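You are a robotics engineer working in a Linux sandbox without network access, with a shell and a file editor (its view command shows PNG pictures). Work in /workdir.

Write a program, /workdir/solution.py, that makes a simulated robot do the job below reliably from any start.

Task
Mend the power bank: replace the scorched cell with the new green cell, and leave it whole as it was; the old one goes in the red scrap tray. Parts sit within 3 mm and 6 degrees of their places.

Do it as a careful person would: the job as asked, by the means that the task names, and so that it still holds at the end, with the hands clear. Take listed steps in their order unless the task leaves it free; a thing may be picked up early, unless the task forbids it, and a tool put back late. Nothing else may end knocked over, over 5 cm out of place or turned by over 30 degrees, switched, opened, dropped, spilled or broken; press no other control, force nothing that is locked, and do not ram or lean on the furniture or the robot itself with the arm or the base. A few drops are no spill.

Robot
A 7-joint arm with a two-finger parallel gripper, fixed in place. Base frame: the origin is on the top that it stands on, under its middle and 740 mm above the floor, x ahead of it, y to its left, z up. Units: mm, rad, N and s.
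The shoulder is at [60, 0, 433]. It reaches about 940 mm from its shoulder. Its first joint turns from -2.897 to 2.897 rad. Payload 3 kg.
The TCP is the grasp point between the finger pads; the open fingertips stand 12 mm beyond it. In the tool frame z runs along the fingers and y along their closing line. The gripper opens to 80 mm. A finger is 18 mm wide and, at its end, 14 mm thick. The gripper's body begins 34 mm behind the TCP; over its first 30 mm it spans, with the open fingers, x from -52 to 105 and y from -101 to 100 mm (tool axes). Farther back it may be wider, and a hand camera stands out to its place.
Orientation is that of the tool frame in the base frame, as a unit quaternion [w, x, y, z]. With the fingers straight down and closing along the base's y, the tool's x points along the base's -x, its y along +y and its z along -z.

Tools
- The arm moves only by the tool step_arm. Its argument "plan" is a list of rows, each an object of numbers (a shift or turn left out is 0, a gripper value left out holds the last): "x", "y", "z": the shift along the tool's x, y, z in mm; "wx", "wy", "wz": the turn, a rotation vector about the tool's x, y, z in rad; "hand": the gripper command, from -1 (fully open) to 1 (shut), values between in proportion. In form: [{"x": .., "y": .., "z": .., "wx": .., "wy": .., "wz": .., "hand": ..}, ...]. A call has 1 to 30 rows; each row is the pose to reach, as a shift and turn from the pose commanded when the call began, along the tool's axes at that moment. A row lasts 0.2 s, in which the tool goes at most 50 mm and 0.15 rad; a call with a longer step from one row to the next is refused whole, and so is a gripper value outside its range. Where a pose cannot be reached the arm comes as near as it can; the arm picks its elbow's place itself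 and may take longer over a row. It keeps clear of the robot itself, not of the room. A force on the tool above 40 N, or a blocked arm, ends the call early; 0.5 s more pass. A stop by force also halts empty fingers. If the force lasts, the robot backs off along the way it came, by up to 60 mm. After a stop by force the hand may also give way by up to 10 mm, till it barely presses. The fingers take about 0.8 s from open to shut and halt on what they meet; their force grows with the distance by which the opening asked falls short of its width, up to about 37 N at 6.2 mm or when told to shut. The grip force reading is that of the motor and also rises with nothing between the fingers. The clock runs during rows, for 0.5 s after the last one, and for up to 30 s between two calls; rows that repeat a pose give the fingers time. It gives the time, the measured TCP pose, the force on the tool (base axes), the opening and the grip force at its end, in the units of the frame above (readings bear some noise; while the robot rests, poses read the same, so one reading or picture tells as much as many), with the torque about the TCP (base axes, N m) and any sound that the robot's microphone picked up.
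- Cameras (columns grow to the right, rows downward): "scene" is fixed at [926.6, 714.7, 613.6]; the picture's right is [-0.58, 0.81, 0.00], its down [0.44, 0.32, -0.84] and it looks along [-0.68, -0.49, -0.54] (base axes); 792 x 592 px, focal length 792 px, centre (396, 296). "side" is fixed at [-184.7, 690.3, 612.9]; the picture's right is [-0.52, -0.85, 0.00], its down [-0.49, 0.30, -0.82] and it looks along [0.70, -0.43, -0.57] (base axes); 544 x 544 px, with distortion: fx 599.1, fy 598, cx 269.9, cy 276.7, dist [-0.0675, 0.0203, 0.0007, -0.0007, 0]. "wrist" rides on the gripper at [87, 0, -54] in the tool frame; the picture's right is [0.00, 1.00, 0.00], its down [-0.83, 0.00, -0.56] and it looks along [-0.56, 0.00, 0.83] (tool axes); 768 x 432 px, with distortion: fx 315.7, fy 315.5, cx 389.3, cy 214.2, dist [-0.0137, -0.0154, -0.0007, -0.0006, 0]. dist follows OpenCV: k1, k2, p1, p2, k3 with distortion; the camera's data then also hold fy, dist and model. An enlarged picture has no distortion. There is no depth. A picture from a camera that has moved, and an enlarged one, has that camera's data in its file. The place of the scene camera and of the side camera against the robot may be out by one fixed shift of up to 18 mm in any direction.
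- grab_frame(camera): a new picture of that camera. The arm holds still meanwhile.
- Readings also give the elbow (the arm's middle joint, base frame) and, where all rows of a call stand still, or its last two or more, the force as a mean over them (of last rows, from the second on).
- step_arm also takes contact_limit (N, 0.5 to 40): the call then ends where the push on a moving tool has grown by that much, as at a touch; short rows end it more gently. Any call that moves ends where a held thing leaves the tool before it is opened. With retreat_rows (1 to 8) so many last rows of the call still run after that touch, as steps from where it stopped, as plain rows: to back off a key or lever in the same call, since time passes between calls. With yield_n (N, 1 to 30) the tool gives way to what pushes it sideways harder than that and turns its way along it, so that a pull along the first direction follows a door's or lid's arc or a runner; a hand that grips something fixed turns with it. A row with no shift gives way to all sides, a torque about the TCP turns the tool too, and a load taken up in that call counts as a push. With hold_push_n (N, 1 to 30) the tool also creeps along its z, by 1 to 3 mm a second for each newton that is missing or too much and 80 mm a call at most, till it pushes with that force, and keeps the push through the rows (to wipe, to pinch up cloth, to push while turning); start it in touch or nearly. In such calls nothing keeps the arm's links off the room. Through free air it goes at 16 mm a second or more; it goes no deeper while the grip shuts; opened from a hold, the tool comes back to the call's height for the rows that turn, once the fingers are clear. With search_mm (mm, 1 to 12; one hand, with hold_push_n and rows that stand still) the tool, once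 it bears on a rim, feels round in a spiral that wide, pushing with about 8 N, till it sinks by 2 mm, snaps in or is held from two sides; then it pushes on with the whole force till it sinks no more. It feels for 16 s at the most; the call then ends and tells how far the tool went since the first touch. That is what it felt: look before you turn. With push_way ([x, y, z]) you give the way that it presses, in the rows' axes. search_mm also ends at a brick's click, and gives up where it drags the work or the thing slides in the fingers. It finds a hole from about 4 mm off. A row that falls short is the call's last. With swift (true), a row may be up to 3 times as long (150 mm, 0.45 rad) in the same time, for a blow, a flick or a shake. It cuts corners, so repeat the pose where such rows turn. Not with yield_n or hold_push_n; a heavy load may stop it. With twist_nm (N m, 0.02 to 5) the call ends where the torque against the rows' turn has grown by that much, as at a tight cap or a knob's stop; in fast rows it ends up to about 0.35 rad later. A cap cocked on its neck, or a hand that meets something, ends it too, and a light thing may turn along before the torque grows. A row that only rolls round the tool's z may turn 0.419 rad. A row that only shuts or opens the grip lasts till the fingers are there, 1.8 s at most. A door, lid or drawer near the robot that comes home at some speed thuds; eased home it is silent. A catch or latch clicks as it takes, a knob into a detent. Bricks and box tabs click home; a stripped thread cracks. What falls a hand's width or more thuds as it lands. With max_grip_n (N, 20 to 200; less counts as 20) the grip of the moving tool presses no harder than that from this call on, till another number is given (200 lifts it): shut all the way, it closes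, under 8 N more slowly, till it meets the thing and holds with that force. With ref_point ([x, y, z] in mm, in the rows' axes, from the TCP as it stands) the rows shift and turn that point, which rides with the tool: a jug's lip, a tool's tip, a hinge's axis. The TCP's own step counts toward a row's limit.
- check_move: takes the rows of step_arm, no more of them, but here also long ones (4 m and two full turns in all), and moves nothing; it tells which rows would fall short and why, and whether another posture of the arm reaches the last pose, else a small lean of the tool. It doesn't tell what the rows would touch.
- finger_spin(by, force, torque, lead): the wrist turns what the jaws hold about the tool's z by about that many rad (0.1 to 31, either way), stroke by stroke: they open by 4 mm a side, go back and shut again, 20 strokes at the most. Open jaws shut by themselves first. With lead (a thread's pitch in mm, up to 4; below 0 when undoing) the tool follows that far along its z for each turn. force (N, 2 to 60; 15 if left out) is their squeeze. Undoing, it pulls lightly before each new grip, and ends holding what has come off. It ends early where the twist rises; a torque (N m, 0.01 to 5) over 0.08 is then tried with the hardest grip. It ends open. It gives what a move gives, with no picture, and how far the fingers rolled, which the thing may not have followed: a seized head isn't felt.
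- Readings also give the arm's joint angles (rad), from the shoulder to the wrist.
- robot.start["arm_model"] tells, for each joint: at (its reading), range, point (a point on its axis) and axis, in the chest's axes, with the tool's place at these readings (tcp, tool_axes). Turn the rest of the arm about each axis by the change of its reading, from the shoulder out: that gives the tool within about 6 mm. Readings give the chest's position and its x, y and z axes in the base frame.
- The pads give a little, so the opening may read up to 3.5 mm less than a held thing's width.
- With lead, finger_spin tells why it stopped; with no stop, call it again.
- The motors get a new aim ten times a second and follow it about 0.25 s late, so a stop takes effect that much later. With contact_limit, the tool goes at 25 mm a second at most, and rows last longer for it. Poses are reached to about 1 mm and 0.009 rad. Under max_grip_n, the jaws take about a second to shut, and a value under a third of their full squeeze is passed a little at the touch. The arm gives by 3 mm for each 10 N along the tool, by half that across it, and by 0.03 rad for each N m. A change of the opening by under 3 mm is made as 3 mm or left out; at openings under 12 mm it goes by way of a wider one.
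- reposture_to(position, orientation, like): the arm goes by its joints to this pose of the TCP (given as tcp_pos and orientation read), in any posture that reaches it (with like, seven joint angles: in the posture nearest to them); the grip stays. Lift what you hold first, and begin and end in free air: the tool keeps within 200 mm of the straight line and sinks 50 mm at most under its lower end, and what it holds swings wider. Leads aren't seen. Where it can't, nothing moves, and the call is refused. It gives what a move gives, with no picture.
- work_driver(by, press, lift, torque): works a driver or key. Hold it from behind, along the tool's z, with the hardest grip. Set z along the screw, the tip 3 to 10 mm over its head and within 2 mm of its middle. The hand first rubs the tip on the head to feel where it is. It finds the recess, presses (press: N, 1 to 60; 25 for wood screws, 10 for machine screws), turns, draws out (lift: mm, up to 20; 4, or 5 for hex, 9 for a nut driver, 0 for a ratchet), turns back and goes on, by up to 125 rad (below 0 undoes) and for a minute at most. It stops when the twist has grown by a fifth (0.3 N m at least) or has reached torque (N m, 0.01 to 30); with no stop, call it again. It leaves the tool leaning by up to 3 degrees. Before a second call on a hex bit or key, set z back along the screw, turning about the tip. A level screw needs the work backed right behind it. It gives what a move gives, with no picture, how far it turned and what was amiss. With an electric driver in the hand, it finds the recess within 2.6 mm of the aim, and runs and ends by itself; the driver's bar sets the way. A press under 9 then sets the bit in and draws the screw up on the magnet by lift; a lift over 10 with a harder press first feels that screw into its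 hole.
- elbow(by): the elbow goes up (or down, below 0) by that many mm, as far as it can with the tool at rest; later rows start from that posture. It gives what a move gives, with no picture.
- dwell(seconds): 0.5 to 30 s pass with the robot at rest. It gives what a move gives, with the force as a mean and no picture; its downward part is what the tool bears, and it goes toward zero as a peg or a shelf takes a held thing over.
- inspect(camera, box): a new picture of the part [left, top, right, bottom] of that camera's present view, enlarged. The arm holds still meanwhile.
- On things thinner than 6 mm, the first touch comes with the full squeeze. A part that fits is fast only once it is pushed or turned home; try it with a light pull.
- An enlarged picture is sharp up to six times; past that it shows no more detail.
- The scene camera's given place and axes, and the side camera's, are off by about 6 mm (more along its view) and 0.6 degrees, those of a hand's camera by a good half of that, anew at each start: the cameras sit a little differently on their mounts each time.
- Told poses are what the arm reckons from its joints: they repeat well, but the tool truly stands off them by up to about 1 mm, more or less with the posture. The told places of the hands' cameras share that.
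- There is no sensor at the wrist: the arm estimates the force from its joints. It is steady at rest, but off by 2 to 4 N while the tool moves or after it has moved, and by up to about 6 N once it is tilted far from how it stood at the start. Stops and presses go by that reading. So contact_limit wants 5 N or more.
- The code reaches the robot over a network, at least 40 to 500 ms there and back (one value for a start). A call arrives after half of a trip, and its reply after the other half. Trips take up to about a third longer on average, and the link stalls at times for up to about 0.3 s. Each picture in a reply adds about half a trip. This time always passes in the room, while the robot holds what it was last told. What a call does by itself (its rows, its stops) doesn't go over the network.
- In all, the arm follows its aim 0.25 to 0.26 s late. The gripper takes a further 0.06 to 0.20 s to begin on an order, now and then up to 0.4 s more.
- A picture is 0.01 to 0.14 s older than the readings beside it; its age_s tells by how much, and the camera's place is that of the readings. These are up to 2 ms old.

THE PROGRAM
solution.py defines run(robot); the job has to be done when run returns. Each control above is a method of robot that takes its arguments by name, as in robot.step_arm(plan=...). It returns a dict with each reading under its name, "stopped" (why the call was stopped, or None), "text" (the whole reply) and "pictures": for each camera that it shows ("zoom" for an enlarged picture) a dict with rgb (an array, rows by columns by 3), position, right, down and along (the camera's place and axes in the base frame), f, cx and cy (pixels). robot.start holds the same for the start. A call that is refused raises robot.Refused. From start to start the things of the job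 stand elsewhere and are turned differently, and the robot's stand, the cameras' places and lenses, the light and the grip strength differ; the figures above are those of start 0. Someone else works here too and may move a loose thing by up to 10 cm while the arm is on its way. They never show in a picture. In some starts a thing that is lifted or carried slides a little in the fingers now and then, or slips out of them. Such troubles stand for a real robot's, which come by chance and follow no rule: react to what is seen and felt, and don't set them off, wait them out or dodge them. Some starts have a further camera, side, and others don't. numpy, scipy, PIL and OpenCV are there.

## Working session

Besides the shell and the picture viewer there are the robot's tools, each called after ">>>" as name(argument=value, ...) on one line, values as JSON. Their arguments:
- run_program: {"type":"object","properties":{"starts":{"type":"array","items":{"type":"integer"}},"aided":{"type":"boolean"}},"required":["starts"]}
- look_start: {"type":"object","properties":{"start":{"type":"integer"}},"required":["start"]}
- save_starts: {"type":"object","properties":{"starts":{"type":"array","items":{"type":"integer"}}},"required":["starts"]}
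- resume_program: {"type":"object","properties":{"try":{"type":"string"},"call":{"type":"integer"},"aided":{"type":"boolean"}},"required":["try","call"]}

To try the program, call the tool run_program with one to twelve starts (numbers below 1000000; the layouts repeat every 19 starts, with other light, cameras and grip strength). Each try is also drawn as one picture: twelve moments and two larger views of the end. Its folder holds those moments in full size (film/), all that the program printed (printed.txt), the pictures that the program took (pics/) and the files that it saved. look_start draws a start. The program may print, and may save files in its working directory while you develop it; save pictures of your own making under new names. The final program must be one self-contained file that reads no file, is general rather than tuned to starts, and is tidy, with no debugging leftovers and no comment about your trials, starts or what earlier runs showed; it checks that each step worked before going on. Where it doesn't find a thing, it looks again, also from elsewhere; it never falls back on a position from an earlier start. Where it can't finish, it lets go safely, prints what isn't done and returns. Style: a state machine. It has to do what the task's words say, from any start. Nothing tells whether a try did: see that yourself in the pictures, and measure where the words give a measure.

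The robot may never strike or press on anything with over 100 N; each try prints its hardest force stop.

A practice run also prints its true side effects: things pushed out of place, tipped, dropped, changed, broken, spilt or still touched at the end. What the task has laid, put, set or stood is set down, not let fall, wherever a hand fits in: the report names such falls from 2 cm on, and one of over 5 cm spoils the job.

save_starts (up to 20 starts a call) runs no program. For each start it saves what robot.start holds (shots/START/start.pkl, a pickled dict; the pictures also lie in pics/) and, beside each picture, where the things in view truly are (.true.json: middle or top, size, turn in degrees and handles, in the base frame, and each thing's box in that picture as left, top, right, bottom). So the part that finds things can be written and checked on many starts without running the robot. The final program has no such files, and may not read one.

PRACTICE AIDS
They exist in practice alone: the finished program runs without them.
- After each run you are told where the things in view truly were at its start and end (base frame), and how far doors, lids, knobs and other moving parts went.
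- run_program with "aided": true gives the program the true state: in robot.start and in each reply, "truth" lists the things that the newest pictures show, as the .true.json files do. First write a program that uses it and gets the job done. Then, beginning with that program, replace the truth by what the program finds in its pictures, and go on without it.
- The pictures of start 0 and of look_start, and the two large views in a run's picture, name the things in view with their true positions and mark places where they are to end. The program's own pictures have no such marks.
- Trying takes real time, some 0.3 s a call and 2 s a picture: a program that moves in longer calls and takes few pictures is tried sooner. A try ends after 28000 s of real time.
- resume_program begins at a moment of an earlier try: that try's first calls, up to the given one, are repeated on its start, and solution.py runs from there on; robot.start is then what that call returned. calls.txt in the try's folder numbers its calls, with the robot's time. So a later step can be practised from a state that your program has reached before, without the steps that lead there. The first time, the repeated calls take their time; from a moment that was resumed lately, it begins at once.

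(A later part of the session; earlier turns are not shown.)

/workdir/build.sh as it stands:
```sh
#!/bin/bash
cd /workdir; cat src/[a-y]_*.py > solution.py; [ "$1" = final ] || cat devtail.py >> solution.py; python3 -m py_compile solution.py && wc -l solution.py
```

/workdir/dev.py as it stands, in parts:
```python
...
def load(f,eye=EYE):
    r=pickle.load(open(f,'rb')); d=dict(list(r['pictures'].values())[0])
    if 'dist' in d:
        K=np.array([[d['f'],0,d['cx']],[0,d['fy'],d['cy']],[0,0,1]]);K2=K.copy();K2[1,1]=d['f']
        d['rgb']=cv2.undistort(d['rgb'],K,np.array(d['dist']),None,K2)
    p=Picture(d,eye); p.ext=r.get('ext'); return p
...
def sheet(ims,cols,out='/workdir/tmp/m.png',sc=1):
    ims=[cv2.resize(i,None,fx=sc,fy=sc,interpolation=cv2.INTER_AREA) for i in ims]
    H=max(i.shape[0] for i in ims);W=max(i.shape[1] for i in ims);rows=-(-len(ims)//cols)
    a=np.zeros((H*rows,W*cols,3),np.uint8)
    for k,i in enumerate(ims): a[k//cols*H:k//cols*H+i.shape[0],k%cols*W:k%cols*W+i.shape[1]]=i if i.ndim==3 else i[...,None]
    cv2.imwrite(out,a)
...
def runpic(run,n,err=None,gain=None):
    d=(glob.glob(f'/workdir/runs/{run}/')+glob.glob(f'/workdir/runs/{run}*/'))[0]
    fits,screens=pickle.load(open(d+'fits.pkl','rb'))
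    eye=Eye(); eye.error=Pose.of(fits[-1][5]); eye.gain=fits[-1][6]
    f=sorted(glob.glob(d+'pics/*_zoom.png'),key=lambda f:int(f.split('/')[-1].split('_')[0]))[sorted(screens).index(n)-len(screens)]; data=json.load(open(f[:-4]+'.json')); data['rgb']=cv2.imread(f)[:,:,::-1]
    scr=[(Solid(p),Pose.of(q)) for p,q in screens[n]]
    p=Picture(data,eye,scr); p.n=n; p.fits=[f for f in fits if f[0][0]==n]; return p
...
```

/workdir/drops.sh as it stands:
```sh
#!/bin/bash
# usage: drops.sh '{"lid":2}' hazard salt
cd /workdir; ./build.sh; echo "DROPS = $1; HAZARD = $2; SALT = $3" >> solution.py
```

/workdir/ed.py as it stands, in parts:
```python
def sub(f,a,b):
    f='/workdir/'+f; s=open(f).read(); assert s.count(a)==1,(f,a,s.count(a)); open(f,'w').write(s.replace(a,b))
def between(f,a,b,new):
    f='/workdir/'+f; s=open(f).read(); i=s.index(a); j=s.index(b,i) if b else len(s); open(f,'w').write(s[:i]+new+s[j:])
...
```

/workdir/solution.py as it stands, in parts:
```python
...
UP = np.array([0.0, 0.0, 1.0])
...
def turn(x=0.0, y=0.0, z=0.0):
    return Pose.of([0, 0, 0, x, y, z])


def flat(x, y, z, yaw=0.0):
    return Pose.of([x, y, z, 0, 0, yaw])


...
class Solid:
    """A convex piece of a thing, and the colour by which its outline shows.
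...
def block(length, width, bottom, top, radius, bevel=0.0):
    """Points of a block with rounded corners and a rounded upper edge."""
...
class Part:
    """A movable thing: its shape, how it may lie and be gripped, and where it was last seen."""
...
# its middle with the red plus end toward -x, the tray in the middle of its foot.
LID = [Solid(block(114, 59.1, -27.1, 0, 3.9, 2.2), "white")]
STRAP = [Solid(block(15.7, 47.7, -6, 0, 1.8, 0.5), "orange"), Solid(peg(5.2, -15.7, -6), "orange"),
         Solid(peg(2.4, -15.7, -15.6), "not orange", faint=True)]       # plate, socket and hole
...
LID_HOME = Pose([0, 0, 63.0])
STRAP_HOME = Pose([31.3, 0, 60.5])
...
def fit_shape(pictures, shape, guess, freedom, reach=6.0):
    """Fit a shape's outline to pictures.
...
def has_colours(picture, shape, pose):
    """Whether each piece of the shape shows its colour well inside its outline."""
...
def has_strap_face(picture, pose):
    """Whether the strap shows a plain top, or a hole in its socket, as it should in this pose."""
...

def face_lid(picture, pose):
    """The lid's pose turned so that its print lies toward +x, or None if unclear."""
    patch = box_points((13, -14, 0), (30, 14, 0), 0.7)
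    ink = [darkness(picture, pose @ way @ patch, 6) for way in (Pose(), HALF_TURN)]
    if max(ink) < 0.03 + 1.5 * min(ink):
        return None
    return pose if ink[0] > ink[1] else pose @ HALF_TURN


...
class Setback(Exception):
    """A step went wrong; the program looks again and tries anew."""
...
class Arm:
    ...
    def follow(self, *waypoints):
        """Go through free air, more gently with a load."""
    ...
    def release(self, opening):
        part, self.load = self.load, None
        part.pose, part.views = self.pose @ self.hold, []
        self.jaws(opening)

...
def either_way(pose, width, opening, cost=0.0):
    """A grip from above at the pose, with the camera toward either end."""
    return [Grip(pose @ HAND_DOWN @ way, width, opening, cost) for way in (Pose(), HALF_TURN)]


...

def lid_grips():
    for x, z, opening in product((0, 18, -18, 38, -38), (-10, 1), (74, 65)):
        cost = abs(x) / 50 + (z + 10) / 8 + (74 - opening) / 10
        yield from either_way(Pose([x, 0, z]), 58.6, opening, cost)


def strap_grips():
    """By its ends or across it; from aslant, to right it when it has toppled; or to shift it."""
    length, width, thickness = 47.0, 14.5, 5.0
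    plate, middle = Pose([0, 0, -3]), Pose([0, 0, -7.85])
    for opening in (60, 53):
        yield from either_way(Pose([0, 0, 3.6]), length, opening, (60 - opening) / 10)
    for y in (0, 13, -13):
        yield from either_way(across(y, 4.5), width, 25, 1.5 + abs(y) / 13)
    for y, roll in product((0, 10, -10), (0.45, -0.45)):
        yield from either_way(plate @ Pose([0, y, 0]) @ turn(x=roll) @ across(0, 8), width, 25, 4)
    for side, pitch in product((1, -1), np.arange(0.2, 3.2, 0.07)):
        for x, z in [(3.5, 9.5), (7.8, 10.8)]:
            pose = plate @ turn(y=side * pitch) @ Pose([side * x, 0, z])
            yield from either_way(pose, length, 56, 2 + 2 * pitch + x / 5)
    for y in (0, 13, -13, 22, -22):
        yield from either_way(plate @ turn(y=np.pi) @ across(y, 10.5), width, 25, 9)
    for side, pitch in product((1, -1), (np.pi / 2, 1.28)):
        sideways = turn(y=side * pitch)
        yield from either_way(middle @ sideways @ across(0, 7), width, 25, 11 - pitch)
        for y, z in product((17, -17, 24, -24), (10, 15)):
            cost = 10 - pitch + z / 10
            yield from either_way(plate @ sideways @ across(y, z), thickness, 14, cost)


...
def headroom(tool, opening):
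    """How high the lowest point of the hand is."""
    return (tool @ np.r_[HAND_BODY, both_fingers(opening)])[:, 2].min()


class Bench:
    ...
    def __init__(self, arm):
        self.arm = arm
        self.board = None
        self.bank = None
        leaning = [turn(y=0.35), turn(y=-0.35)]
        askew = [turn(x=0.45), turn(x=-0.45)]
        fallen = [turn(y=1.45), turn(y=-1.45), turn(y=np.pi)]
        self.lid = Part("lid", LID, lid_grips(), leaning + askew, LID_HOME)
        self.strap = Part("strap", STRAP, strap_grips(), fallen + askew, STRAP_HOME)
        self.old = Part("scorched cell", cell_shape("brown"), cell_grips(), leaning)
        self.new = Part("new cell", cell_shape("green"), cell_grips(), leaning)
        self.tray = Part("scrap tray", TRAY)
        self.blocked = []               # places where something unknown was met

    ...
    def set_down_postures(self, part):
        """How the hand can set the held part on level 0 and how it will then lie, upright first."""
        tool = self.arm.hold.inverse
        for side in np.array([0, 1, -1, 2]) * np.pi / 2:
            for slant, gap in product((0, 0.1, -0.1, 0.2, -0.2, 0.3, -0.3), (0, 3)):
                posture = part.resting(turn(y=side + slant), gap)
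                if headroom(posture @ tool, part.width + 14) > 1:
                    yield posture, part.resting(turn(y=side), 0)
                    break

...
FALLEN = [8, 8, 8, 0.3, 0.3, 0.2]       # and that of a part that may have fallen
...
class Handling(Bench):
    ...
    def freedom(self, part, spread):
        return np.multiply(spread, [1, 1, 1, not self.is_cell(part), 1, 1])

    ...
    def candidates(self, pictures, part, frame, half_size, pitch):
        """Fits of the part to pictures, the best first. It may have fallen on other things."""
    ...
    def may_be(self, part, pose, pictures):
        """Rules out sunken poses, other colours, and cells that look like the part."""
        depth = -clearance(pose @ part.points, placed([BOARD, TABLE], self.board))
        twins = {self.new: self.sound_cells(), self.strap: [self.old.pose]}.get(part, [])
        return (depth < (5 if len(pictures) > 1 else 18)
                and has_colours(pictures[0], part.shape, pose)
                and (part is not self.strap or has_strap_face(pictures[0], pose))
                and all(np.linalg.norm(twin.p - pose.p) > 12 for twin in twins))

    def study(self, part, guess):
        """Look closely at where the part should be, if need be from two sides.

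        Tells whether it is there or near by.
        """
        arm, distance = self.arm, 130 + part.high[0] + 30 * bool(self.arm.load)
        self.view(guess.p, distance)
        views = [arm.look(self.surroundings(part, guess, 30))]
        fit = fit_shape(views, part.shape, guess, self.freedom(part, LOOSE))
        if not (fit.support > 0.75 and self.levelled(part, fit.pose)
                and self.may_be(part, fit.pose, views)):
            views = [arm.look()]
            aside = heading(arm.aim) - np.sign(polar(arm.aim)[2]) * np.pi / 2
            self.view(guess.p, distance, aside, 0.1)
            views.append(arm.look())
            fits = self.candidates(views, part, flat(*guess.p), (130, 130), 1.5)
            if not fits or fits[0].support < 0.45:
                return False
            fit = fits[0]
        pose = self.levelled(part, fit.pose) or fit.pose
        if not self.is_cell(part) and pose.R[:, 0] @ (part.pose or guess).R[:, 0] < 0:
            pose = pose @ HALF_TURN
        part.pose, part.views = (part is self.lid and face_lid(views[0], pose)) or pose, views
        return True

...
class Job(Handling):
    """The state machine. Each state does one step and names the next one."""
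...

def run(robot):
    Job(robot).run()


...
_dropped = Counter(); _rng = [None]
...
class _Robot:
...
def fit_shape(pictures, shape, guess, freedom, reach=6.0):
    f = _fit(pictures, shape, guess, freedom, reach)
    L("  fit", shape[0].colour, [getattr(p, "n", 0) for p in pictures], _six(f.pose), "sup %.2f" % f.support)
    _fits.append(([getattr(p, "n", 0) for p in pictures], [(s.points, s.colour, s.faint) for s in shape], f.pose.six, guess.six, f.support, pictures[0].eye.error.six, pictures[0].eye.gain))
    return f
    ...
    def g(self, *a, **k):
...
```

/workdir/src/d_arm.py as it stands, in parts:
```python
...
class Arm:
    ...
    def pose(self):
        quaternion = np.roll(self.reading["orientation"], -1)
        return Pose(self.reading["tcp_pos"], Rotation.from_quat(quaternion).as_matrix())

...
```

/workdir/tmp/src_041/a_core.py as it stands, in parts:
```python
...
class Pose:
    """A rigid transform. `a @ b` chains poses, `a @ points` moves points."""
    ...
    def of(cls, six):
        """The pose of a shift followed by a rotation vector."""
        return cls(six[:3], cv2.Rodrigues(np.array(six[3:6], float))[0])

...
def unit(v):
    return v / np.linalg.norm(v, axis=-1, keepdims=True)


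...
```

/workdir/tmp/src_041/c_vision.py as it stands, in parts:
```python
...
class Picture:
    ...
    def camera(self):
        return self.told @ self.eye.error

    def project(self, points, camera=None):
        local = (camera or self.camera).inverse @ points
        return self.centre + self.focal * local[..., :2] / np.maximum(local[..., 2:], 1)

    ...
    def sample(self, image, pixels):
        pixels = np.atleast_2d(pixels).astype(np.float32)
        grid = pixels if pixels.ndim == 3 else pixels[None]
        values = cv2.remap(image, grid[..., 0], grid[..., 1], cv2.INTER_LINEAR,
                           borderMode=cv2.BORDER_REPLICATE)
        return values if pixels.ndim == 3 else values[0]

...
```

```bash
cd /workdir && cat dev.py ed.py
```

```text
import pickle,sys,glob,json
from scipy.optimize import least_squares
exec(''.join(open(f).read() for f in sorted(glob.glob('/workdir/src/[a-y]_*.py'))))
np.set_printoptions(suppress=True,precision=3,linewidth=160)
EYE=Eye(); EYE.gain=np.array([.9136,1,1.105]); EYE.error=Pose.of([-1.008,2.18,-2.19,.0001,.0068,-.0058])
def load(f,eye=EYE):
    r=pickle.load(open(f,'rb')); d=dict(list(r['pictures'].values())[0])
    if 'dist' in d:
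        K=np.array([[d['f'],0,d['cx']],[0,d['fy'],d['cy']],[0,0,1]]);K2=K.copy();K2[1,1]=d['f']
        d['rgb']=cv2.undistort(d['rgb'],K,np.array(d['dist']),None,K2)
    p=Picture(d,eye); p.ext=r.get('ext'); return p
def draw(p,shape,pose,im=None,sc=1):
    if im is None: im=cv2.resize(np.clip(p.raw,0,255).astype(np.uint8)[:,:,::-1],None,fx=sc,fy=sc,interpolation=cv2.INTER_CUBIC).copy()
    for e in find_edges(p,shape,pose,1.5):
        uv=p.project(pose@e.points); err=((uv-e.pixels)*e.normals).sum(1)/e.scale
        for u,f,er in zip(uv,e.found,err):
            cv2.circle(im,tuple(int(round((x+.5)*sc-.5)) for x in u),1,(0,255,0) if f and abs(er)<.3 else (0,255,255) if f and abs(er)<.6 else (255,0,255),-1)
    return im
def sheet(ims,cols,out='/workdir/tmp/m.png',sc=1):
    ims=[cv2.resize(i,None,fx=sc,fy=sc,interpolation=cv2.INTER_AREA) for i in ims]
    H=max(i.shape[0] for i in ims);W=max(i.shape[1] for i in ims);rows=-(-len(ims)//cols)
    a=np.zeros((H*rows,W*cols,3),np.uint8)
    for k,i in enumerate(ims): a[k//cols*H:k//cols*H+i.shape[0],k%cols*W:k%cols*W+i.shape[1]]=i if i.ndim==3 else i[...,None]
    cv2.imwrite(out,a)
def shapefit(pics,make,par,pose,freedom,it=4,reach=(3,2,1,1)):
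    """fit shape parameters + pose"""
    par=np.array(par,float); p0=par.copy(); free=np.flatnonzero(freedom)
    for w in reach:
        sh=make(par); E=[e for p in pics for e in find_edges(p,sh,pose,w)]
        # attach each edge point to its solid's support function
        def res(v):
            six=np.zeros(6); six[free]=v[:len(free)]; P=pose@Pose.of(six); s=make(v[len(free):]); out=[]
            for e,k in zip(E,K):
                uv=e.picture.project(P@s[k].points)
                out.append((((uv@e.normals.T).max(0)-(e.pixels*e.normals).sum(1))/e.scale)[e.found])
            return np.r_[np.concatenate(out),(v[len(free):]-p0)*.05]
        K=[sh.index(s) for p in pics for s,_,_ in outline(p,sh,pose)]
        s=least_squares(res,np.r_[np.zeros(len(free)),par],loss='cauchy',f_scale=w/5,diff_step=None,x_scale='jac',max_nfev=15)
        six=np.zeros(6); six[free]=s.x[:len(free)]; pose=pose@Pose.of(six); par=s.x[len(free):]
    return par,pose,np.median(np.abs(s.fun))
def runpic(run,n,err=None,gain=None):
    d=(glob.glob(f'/workdir/runs/{run}/')+glob.glob(f'/workdir/runs/{run}*/'))[0]
    fits,screens=pickle.load(open(d+'fits.pkl','rb'))
    eye=Eye(); eye.error=Pose.of(fits[-1][5]); eye.gain=fits[-1][6]
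    f=sorted(glob.glob(d+'pics/*_zoom.png'),key=lambda f:int(f.split('/')[-1].split('_')[0]))[sorted(screens).index(n)-len(screens)]; data=json.load(open(f[:-4]+'.json')); data['rgb']=cv2.imread(f)[:,:,::-1]
    scr=[(Solid(p),Pose.of(q)) for p,q in screens[n]]
    p=Picture(data,eye,scr); p.n=n; p.fits=[f for f in fits if f[0][0]==n]; return p
def showfits(run,ns,cols=3,sc=.66):
    ims=[]
    for n in ns:
        p=runpic(run,n); p.screens=p.screens[:2]
        if p.fits:
            f=max(p.fits,key=lambda f:f[4]); im=draw(p,[Solid(*a) for a in f[1]],Pose.of(f[2]))
        else: im=np.clip(p.raw,0,255).astype(np.uint8)[:,:,::-1].copy()
        cv2.putText(im,str(n),(5,25),0,.9,(0,255,255),2); ims.append(im)
    sheet(ims,cols,sc=sc)
def sub(f,a,b):
    f='/workdir/'+f; s=open(f).read(); assert s.count(a)==1,(f,a,s.count(a)); open(f,'w').write(s.replace(a,b))
def between(f,a,b,new):
    f='/workdir/'+f; s=open(f).read(); i=s.index(a); j=s.index(b,i) if b else len(s); open(f,'w').write(s[:i]+new+s[j:])
A,B,V,D,E,J,T='src/a_core.py','src/b_shapes.py','src/c_vision.py','src/d_arm.py','src/e_bench.py','src/f_job.py','devtail.py'
```

```bash
cd /workdir && for r in 042_start28 042_start31 042_start33 043_start33 043_start47; do echo == $r; grep -n "DROP lid" runs/$r/log.txt; grep "TRUTH.*lid': (\[[^]]*\], [-0-9.]*, 1[0-9][0-9]" runs/$r/log.txt | head -2 | cut -c1-260; done; sed -n 55,85p runs/043_start33/log.txt | cut -c1-170
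```

```text
== 042_start28
57:[48] DROP lid row 3 of 14
[51]    TRUTH {'cell strap': ([506.0, 280.0, 53.0], -180.0, 0), 'power bank lid': ([520.0, 375.0, 20.0], 169.0, 180), 'scorched cell': ([491.0, 295.0, 45.0], 180.0, 0)}
[282]    TRUTH {'cell strap': ([506.0, 280.0, 53.0], -180.0, 0), 'power bank lid': ([521.0, 375.0, 20.0], 169.0, 180)}
== 042_start31
66:[49] DROP lid row 1 of 11
[52]    TRUTH {'cell strap': ([456.0, 280.0, 53.0], -180.0, 0), 'power bank lid': ([460.0, 391.0, 20.0], 173.0, 180), 'scorched cell': ([441.0, 295.0, 45.0], 180.0, 0)}
[381]    TRUTH {'power bank lid': ([460.0, 390.0, 58.0], 172.0, 180)}
== 042_start33
170:[89] DROP lid row 0 of 11
[192]    TRUTH {'power bank lid': ([317.0, 82.0, 18.0], 20.0, 176)}
== 043_start33
60:[49] DROP lid row 1 of 11
[52]    TRUTH {'cell strap': ([230.0, 344.0, 53.0], 90.0, 0), 'power bank lid': ([323.0, 327.0, 20.0], 81.0, 180)}
[209]    TRUTH {'power bank lid': ([323.0, 326.0, 58.0], 81.0, 180)}
== 043_start47
56:[48] DROP lid row 2 of 10
[51]    TRUTH {'cell strap': ([506.0, 280.0, 53.0], -180.0, 0), 'power bank lid': ([583.0, 376.0, 20.0], 154.0, 180), 'scorched cell': ([491.0, 296.0, 45.0], 180.0, 0)}
[46]  sight_bank
[47]   fit not blue [47] [0.19, -0.09, 0.0, 0.0, 0.0, 0.0] sup 0.94
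[47]   home [-0.27 -0.42 63.13  0.    0.   -0.  ]
[47]  park
[47]  carry
[49] DROP lid row 1 of 11
[49]    step 11  t 56.6 [253.7, 288.8, 125.1] F [0.1, 1.5, -1.6] T [-0.21, 0.01, -0.02] w 0.0  Q [0.78, 0.288, 0.086, 2.812, -0.445, 0.052, -0.258] E [175.1, 123.9, 712.8
[49] SETBACK the lid has left the fingers
[49]  back_off
[49]  unwind
[49] REMOVE_LID
[49]  find lid
[49]  study lid
[51]    step 7  t 58.8 [253.3, 322.3, 233.1] F [0.4, 0.2, -1.9] T [-0.02, 0.01, -0.05] w 0.0  Q [0.707, 0.113, 0.403, 2.482, -0.291, 1.037, -0.239] E [123.9, 96.9, 737.8]
[52]    TRUTH {'cell strap': ([230.0, 344.0, 53.0], 90.0, 0), 'power bank lid': ([323.0, 327.0, 20.0], 81.0, 180)}
[52]   fit white [52] [79.04, 18.54, 133.98, 0.19, 1.14, -10.62] sup 0.18
[55]    step 16  t 63.0 [262.0, 288.8, 238.2] F [-0.4, 2.2, -1.2] T [-0.25, 0.07, 0.05] w 0.0  Q [0.855, -0.182, 0.115, 2.906, -0.166, 0.37, -2.019] E [68.0, 23.9, 758.8]
[56]   fit white [53, 56] [47.59, 93.63, 35.98, 0.61, 0.91, 170.65] sup 0.64
[56]   fit white [53, 56] [47.56, 93.3, 35.88, -1.73, 0.86, 170.58] sup 0.67
[56]   fit white [53, 56] [47.54, 93.28, 36.03, -1.75, 0.68, 170.68] sup 0.68
[56]   fit white [53, 56] [47.56, 93.31, 35.88, -1.61, 0.85, 170.59] sup 0.67
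[56]   fit white [53, 56] [46.16, 83.0, 38.12, -38.84, -0.24, 170.53] sup 0.48
[56]   fit white [53, 56] [158.6, 129.77, 63.57, 2.29, 12.07, 173.74] sup 0.06
[56]   fit white [53, 56] [157.32, 128.05, 67.36, 3.35, 7.55, 176.11] sup 0.07
[56]   fit white [53, 56] [166.19, 120.54, 65.08, -15.11, -25.42, -173.57] sup 0.00
[56]   fit white [53, 56] [164.49, 134.63, 49.84, 23.67, 2.6, 179.35] sup 0.06
[56]   fit white [53, 56] [153.94, 116.45, 62.91, -46.99, 7.55, 176.11] sup 0.04
[56]   fit white [53, 56] [75.54, 88.78, 36.42, -1.27, -0.05, 170.56] sup 0.29
[56]   fit white [53, 56] [74.98, 89.21, 36.6, 0.95, -0.0, 170.55] sup 0.28
[56]   fit white [53, 56] [67.76, 90.4, 36.58, 0.82, -0.28, 170.57] sup 0.31
[56]   fit white [53, 56] [68.69, 90.27, 36.63, 1.01, -0.25, 170.57] sup 0.30
```

```bash
cd /workdir && cat > tmp/v.py <<'E'
exec(open('dev.py').read())
ims=[]
def add(run,ns):
    for n in ns:
        try: p=runpic(run,n)
        except Exception as e: print(run,n,e); continue
        im=np.clip(p.raw,0,255).astype(np.uint8)[:,:,::-1].copy(); cv2.putText(im,f"{run} {n}",(5,25),0,.9,(0,255,255),2); ims.append(im)
import re
for r in ['042_start28','042_start31','043_start33','043_start47']:
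    L=[l for l in open(f'runs/{r}/log.txt') if 'fit white' in l]
    ns=[]
    for l in L:
        m=re.match(r'\[(\d+)\]\s+fit white \[([\d, ]+)\].*sup ([\d.]+)',l); n=int(m[1])
        if n>50 and float(m[3])>.5 and int(m[2].split(',')[0]) not in ns: ns.append(int(m[2].split(',')[0]))
    print(r,ns[:8]); add(r,ns[:3])
sheet(ims,3,sc=.66)
E
python3 tmp/v.py
```

```text
042_start28 [52, 61, 288, 291, 300, 303, 308, 312]
042_start31 [59, 69, 83, 93, 96, 102, 369, 372]
043_start33 [53, 62, 197, 200, 209, 212, 217, 221]
043_start47 [52, 61]
```

View /workdir/tmp/m.png

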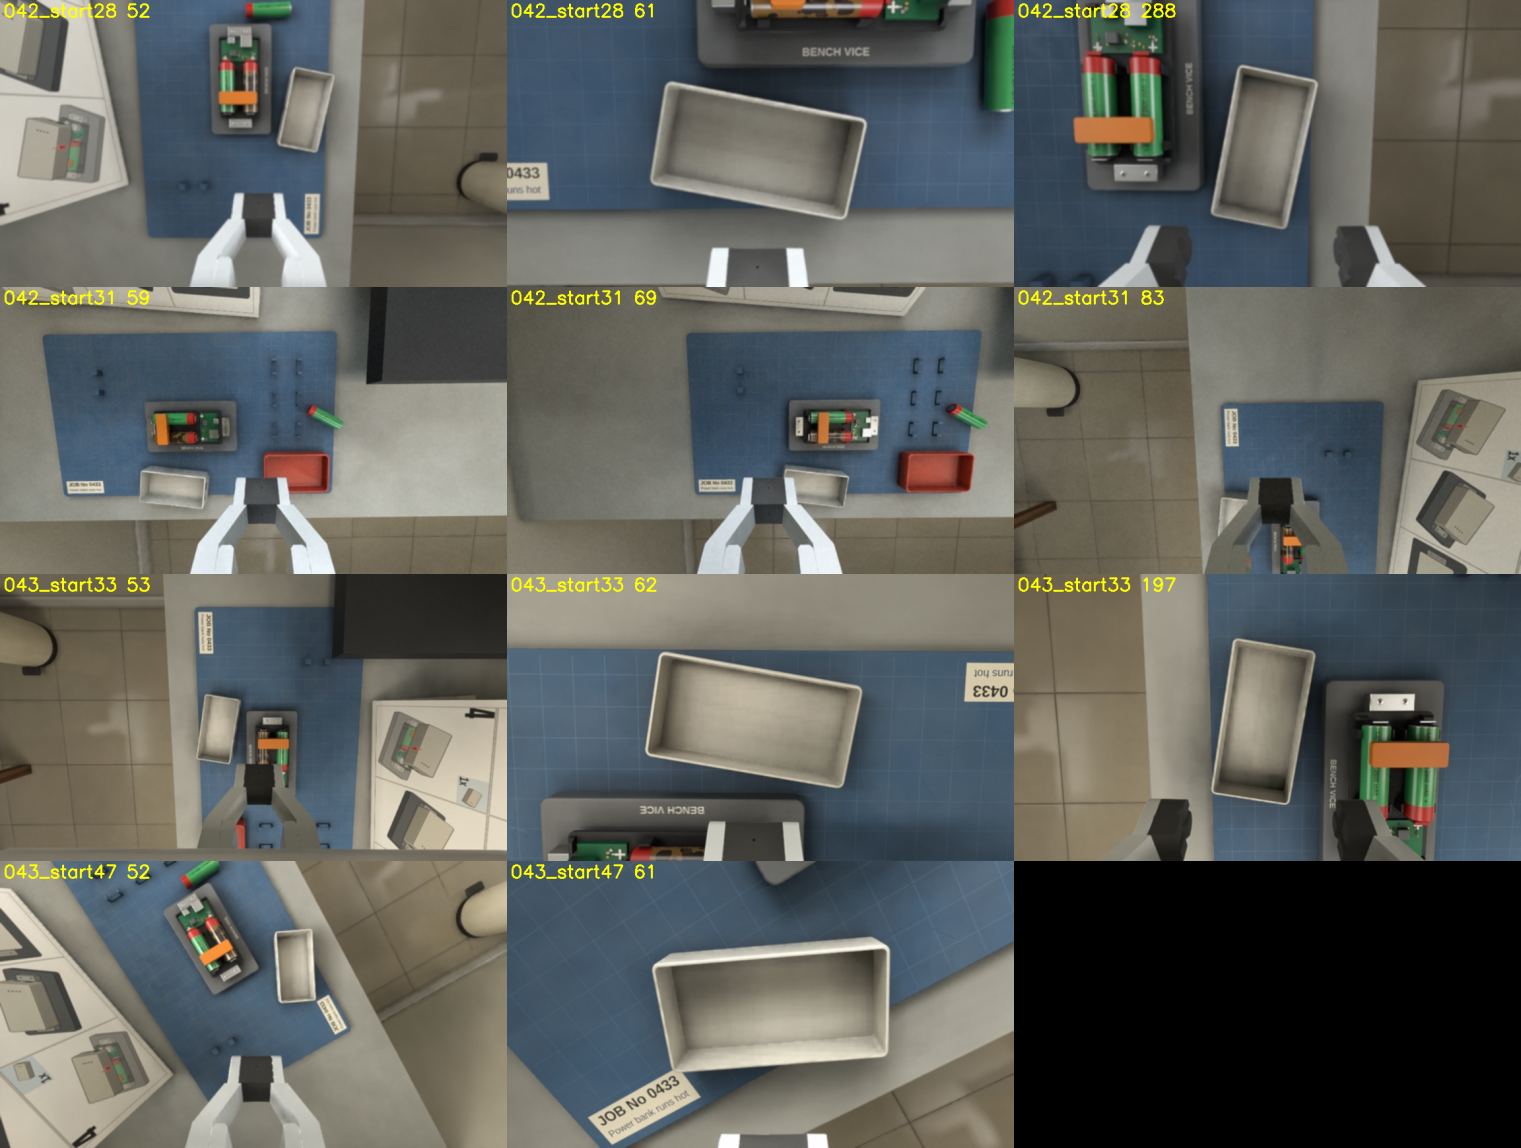

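```bash
cd /workdir && cat > tmp/hollow.py <<'E'
exec(open('dev.py').read())
import os,re
from multiprocessing import Pool
def hollow(picture,pose,z=0):
    def grey(inset):
        pts=[[x,s*(29.5-inset),z] for x in np.linspace(-45,45,19) for s in (1,-1)]+[[s*(57-inset),y,z] for y in np.linspace(-20,20,9) for s in (1,-1)]
        pts=pose@np.array(pts)
        return picture.sample(picture.raw,picture.project(pts)).sum(1)+1
    rim=np.max([grey(i) for i in np.arange(-1,4,.5)],0)
    inner=np.min([grey(i) for i in (4,6,8)],0)
    return 1-np.median(inner/rim)
FL={'042_start28':50,'042_start31':50,'043_start33':50,'043_start47':50}
def one(run):
    out=[]
    try: fits,screens=pickle.load(open(f'runs/{run}/fits.pkl','rb'))
    except Exception: return out
    seen=set()
    for f in fits:
        if len(f[1])==1 and f[1][0][1]=='white' and f[4]>.6:
            for n in f[0]:
                if n in seen or n not in screens or len(screens[n])>2: continue
                seen.add(n)
                p=runpic(run,n); pose=Pose.of(f[2]); sc=p.focal/np.linalg.norm(p.camera.p-pose.p)
                out.append((run,n,n>FL.get(run,1e9),hollow(p,pose),sc,pose.R[:,2]@unit(p.camera.p-pose.p)))
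    return out
runs=[r for r in sorted(os.listdir('runs')) if r[:3] in('040','041','042','043','035') and r!='042_start33']
with Pool(8) as P: R=sum(P.map(one,runs),[])
up=sorted([r for r in R if not r[2]],key=lambda r:-r[3]); fl=sorted([r for r in R if r[2]],key=lambda r:r[3])
print(len(up),len(fl)); print(np.percentile([r[3] for r in up],[50,90,99]))
for r in up[:10]: print(r[0],r[1],np.round(r[3:],2))
print()
for r in fl[:14]: print(r[0],r[1],np.round(r[3:],2))
print(np.percentile([r[3] for r in fl],[10,50,90]))
E
nproc; time python3 tmp/hollow.py
```

```text
2
848 37
[0.017 0.083 0.227]
041_start2020 23 [0.32 1.75 0.87]
035_start1016 23 [0.31 1.77 0.88]
041_start2012 23 [0.29 1.71 0.88]
035_start1018 23 [0.27 1.77 0.88]
040_start2008 23 [0.27 1.75 0.87]
041_start2021 23 [0.27 1.71 0.87]
043_start39 23 [0.25 1.69 0.89]
043_start41 23 [0.24 1.66 0.87]
043_start31 23 [0.23 1.73 0.88]
041_start2019 23 [0.23 1.74 0.86]

042_start31 59 [-0.    0.85  0.94]
042_start28 55 [0.22 0.94 0.83]
043_start33 53 [0.24 0.87 0.95]
042_start31 93 [0.26 0.88 0.98]
042_start28 52 [0.27 1.01 0.97]
043_start47 55 [0.27 0.88 0.84]
043_start33 56 [0.32 0.97 0.99]
043_start33 330 [0.38 3.34 0.71]
043_start47 52 [0.39 0.92 0.96]
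043_start33 405 [0.41 3.34 0.71]
042_start31 723 [0.43 3.29 0.72]
042_start31 102 [0.44 1.91 1.  ]
042_start28 291 [0.44 3.43 0.62]
042_start31 793 [0.44 3.32 0.72]
[0.266 0.443 0.496]
real	0m9.530s
user	0m16.300s
sys	0m1.840s
```

```bash
cd /workdir && sed -i 's/if n in seen or n not in screens/if n<=33 or n in seen or n not in screens/' tmp/hollow.py && python3 tmp/hollow.py | head -14
```

```text
396 37
[0.015 0.03  0.046]
042_start26 61 [0.06 2.55 0.85]
043_start31 74 [0.05 3.31 0.71]
042_start26 68 [0.05 3.27 0.75]
041_start2017 229 [0.05 3.33 0.7 ]
042_start37 47 [0.05 2.29 0.95]
043_start28 61 [0.05 2.62 0.77]
042_start26 62 [0.05 1.44 0.86]
042_start37 64 [0.04 3.3  0.72]
043_start28 69 [0.04 3.33 0.72]
035_start1059 199 [0.04 2.33 1.  ]

042_start31 59 [-0.    0.85  0.94]
```

```bash
cd /workdir && tail -1 runs/043_start33/solution.py; tail -1 runs/042_start28/solution.py; cp -r src tmp/src_043; cat > tmp/e.py <<'E'
exec(open('ed.py').read())
sub(V,'''def face_lid(picture, pose):''','''def has_lid_face(picture, pose):
    """Whether the lid shows a plain top, or a bright rim round its hollow, as it should."""
    facing = pose.R[:, 2] @ unit(picture.camera.p - pose.p)
    z = 0 if facing > 0 else -LID_DEPTH
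    lines = [[[x, side * y, z] for y in np.arange(21.5, 31, 0.5)]
             for x in range(-45, 46, 5) for side in (1, -1)]
    grey = picture.sample(picture.raw, picture.project(pose @ lines)).sum(2) + 1
    hollow = np.median(grey[:, :9].min(1) / grey[:, 9:].max(1)) < 0.87
    return abs(facing) < 0.5 or hollow == (facing < 0)


def face_lid(picture, pose):''')
sub(B,'''LID = [Solid(block(114, 59.1, -27.1, 0, 3.9, 2.2), "white")]''','''LID_DEPTH = 27.1
LID = [Solid(block(114, 59.1, -LID_DEPTH, 0, 3.9, 2.2), "white")]''')
between(E,'def lid_grips():','def strap_grips','''def lid_grips():
    """From above; from aslant by an end, to right it in two quarter turns; or to shift it."""
    width = 58.6
    for x, z, opening in product((0, 18, -18, 38, -38), (-10, 1), (74, 65)):
        cost = abs(x) / 50 + (z + 10) / 8 + (74 - opening) / 10
        yield from either_way(Pose([x, 0, z]), width, opening, cost)
        yield from either_way(Pose([x, 0, -LID_DEPTH - z]) @ turn(y=np.pi), width, opening, cost + 20)
    for side, (pitch, z) in product((1, -1), [(np.pi / 4, -7), (3 * np.pi / 4, -20)]):
        yield from either_way(Pose([side * 35, 0, z]) @ turn(y=side * pitch), width, 72, 6 * pitch)


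''')
sub(E,'''        fallen = [turn(y=1.45), turn(y=-1.45), turn(y=np.pi)]
        self.lid = Part("lid", LID, lid_grips(), leaning + askew, LID_HOME)
        self.strap = Part("strap", STRAP, strap_grips(), fallen + askew, STRAP_HOME)''','''        toppled = [turn(y=1.45), turn(y=-1.45)]
        upturned = [turn(y=np.pi)]
        self.lid = Part("lid", LID, lid_grips(), leaning + upturned + askew, LID_HOME)
        self.strap = Part("strap", STRAP, strap_grips(), toppled + upturned + askew, STRAP_HOME)''')
sub(E,'''                if headroom(posture @ tool, part.width + 14) > 1:
                    yield''','''                if headroom(posture @ tool, part.width + 14) > 1 and (posture @ tool).tilt > 2:
                    yield''')
sub(J,'''        return (depth < (5 if len(pictures) > 1 else 18)
                and has_colours(pictures[0], part.shape, pose)
                and (part is not self.strap or has_strap_face(pictures[0], pose))''','''        return (depth < (5 if len(pictures) > 1 else 18)
                and has_colours(pictures[0], part.shape, pose)
                and (part is not self.lid or has_lid_face(pictures[0], pose))
                and (part is not self.strap or has_strap_face(pictures[0], pose))''')
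sub(J,'''            fits = self.candidates(views, part, flat(*guess.p), (130, 130), 1.5)
            if not fits or fits[0].support < 0.45:
                return False
            fit = fits[0]
''','''            fits = self.candidates(views, part, flat(*guess.p), (130, 130), 1.5)
            fit = fit_shape(views, part.shape, guess, self.freedom(part, FALLEN), 8)
            if self.may_be(part, fit.pose, views):
                fits.append(fit)
            fit = max(fits, key=lambda fit: fit.support, default=None)
            if fit is None or fit.support < 0.45:
                return False
''')
E
python3 tmp/e.py; awk 'length > 100' src/*.py
cat > tmp/h2.py <<'E'
exec(open('tmp/hollow.py').read().split('FL=')[0])
FL={'042_start28':50,'042_start31':50,'043_start33':50,'043_start47':50}
def one(run):
    out=[]
    try: fits,screens=pickle.load(open(f'runs/{run}/fits.pkl','rb'))
    except Exception: return out
    seen=set()
    for f in fits:
        if len(f[1])==1 and f[1][0][1]=='white' and f[4]>.5:
            for n in f[0]:
                if n<=33 or n in seen or n not in screens or len(screens[n])>2: continue
                seen.add(n)
                p=runpic(run,n); pose=Pose.of(f[2]); fl=n>FL.get(run,1e9)
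                other=pose@Pose([0,0,-27.1])@turn(y=np.pi)
                a,b=has_lid_face(p,pose),has_lid_face(p,other)
                out.append(1)
                if (a,b)!=(not fl,fl): print(run,n,fl,a,b,f[4],pose.tilt)
    return out
runs=[r for r in sorted(os.listdir('runs')) if r[:3] in('034','040','041','042','043','035','037') and r!='042_start33']
print(len(sum(map(one,runs),[])))
E
python3 tmp/h2.py
```

```text
DROPS = {"strap":1,"lid":1}; HAZARD = 0.22; SALT = 91
DROPS = {"strap":1,"lid":1}; HAZARD = 0.22; SALT = 91
        yield from either_way(Pose([x, 0, -LID_DEPTH - z]) @ turn(y=np.pi), width, opening, cost + 20)
035_start1015 218 False True True 0.6235294117647059 0.5362795590938142
042_start31 59 True True False 0.6097560975609756 0.4283763991536792
042_start31 69 True True False 0.5740740740740741 0.38586590346233635
042_start31 83 True True True 0.5483870967741935 0.5207124747431752
043_start31 55 False True True 0.9230769230769231 0.7283915708984556
043_start47 55 True True False 0.685823754789272 0.061740437758379264
583
```

```bash
cd /workdir && cat > tmp/e.py <<'E'
exec(open('ed.py').read())
sub(E,'''    width = 58.6
    for x, z, opening in product((0, 18, -18, 38, -38), (-10, 1), (74, 65)):
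        cost = abs(x) / 50 + (z + 10) / 8 + (74 - opening) / 10
        yield from either_way(Pose([x, 0, z]), width, opening, cost)
        yield from either_way(Pose([x, 0, -LID_DEPTH - z]) @ turn(y=np.pi), width, opening, cost + 20)
''','''    width, underside = 58.6, Pose([0, 0, -LID_DEPTH]) @ turn(y=np.pi)
    for x, z, opening in product((0, 18, -18, 38, -38), (-10, 1), (74, 65)):
        cost = abs(x) / 50 + (z + 10) / 8 + (74 - opening) / 10
        yield from either_way(Pose([x, 0, z]), width, opening, cost)
        yield from either_way(underside @ Pose([x, 0, z]), width, opening, cost + 20)
''')
E
python3 tmp/e.py; ./drops.sh '{"lid":1}' 0.22 91
```

```text
1804 solution.py
```

>>> run_program(starts=[33,47], aided=true)

```text
start 33: the program ran to its end; ended at 289 s after 261 calls; force stops 0; side effects: none; picture: runs/044_start33/film.png
truly, at the start (base frame, mm): green cell middle [244.0, 615.0, 15.0], turned 120.0 degrees; power bank lid middle [230.0, 375.0, 49.0], turned 90.0 degrees; red scrap tray top [315.0, 560.0, 10.0], turned 90.0 degrees; clamped power bank middle [230.0, 375.0, 29.0], turned 90.0 degrees
truly, at the end (base frame, mm): green cell middle [245.0, 359.0, 45.0], turned 90.0 degrees; power bank lid middle [230.0, 375.0, 49.0], turned 90.0 degrees; scorched cell middle [313.0, 559.0, 19.0], turned 90.0 degrees; red scrap tray top [315.0, 560.0, 10.0], turned 90.0 degrees; clamped power bank middle [230.0, 375.0, 29.0], turned 90.0 degrees; blue job board middle [215.0, 375.0, 9.0], turned 90.0 degrees; scrap tray middle [315.0, 560.0, 19.0], turned 90.0 degrees; power bank leaflet middle [-64.0, 483.0, 133.0], turned 93.0 degrees
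While taking off the lid: the lid has left the fingers.
The power bank is mended and the scorched cell is in the scrap tray.

start 47: the program ran to its end; ended at 306 s after 277 calls; force stops 0; side effects: none; picture: runs/044_start47/film.png
truly, at the start (base frame, mm): green cell middle [373.0, 320.0, 15.0], turned -88.0 degrees; power bank lid middle [475.0, 280.0, 49.0], turned -180.0 degrees; red scrap tray top [240.0, 288.0, 10.0], turned -87.0 degrees; scrap tray middle [240.0, 288.0, 19.0], turned -87.0 degrees
truly, at the end (base frame, mm): green cell middle [491.0, 295.0, 45.0], turned -180.0 degrees; power bank lid middle [475.0, 280.0, 49.0], turned 180.0 degrees; scorched cell middle [241.0, 288.0, 19.0], turned -87.0 degrees; red scrap tray top [240.0, 288.0, 10.0], turned -87.0 degrees; clamped power bank middle [475.0, 280.0, 29.0], turned 180.0 degrees; blue job board middle [475.0, 265.0, 9.0], turned -180.0 degrees; scrap tray middle [240.0, 288.0, 19.0], turned -87.0 degrees; power bank leaflet middle [446.0, -37.0, 133.0], turned -172.0 degrees
While taking off the lid: the lid has left the fingers.
While putting in the new cell: the new cell has to be gripped anew.
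The power bank is mended and the scorched cell is in the scrap tray.
```

```bash
cd /workdir && for r in 044_start33 044_start47; do grep "DROP\|TRUTH.*lid" runs/$r/log.txt | sed "s/'cell strap[^)]*),\?//" | cut -c1-150 | head -8; done
```

```text
[4]    TRUTH {'green cell': ([244.0, 615.0, 15.0], 120.0, 0), 'power bank lid': ([230.0, 375.0, 49.0], 90.0, 0), 'clamped power bank': ([230.0, 375.0,
[46]    TRUTH {'power bank lid': ([230.0, 375.0, 82.0], 90.0, 0), 'scorched cell': ([246.0, 359.0, 45.0], 90.0, 0)}
[49] DROP lid row 2 of 11
[52]    TRUTH { 'power bank lid': ([239.0, 303.0, 50.0], 81.0, 32)}
[81]    TRUTH {'power bank lid': ([240.0, 303.0, 87.0], 81.0, 32)}
[84]    TRUTH {'power bank lid': ([254.0, 219.0, 56.0], 90.0, 0)}
[91]    TRUTH {'power bank lid': ([254.0, 219.0, 20.0], 90.0, 0)}
[226]    TRUTH {'power bank lid': ([253.0, 219.0, 57.0], 90.0, 0)}
[4]    TRUTH {'green cell': ([373.0, 320.0, 15.0], -88.0, 0), 'power bank lid': ([475.0, 280.0, 49.0], -180.0, 0), 'clamped power bank': ([475.0, 280.
[45]    TRUTH {'power bank lid': ([475.0, 280.0, 82.0], -180.0, 0)}
[46]    TRUTH {'power bank lid': ([475.0, 280.0, 82.0], 180.0, 0)}
[48] DROP lid row 2 of 10
[51]    TRUTH { 'power bank lid': ([549.0, 288.0, 50.0], 171.0, 32), 'scorched cell': ([491.0, 296.0, 45.0], 180.0, 0)}
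[78]    TRUTH { 'power bank lid': ([549.0, 288.0, 86.0], 171.0, 32)}
[81]    TRUTH {'power bank lid': ([643.0, 304.0, 57.0], 180.0, 0)}
[88]    TRUTH {'power bank lid': ([643.0, 304.0, 20.0], 180.0, 0)}
```

```bash
cd /workdir && cat > tmp/e.py <<'E'
exec(open('ed.py').read())
sub(T,'''def run(robot):
    j = _job[0]''','''FLIP = False
_park = Job.park
def _park2(self):
    arm = self.arm
    if FLIP and arm.load is self.lid and not _dropped["flip"]:
        _dropped["flip"] = 1; g = _rng[0]
        shift = self.bank.R @ [g.uniform(0, 40), g.uniform(14, 24) * (1 if g.random() < 0.75 else -1), 0]
        arm.follow(arm.aim + shift); L("DROP lid flip", shift)
        arm.release(80); arm.follow(arm.aim + UP * 60)
        raise Setback("the lid has left the fingers")
    return _park(self)
Job.park = _park2
def run(robot):
    j = _job[0]''')
E
python3 tmp/e.py; ./build.sh; echo "FLIP = True; SALT = 3" >> solution.py
```

```text
1816 solution.py
```

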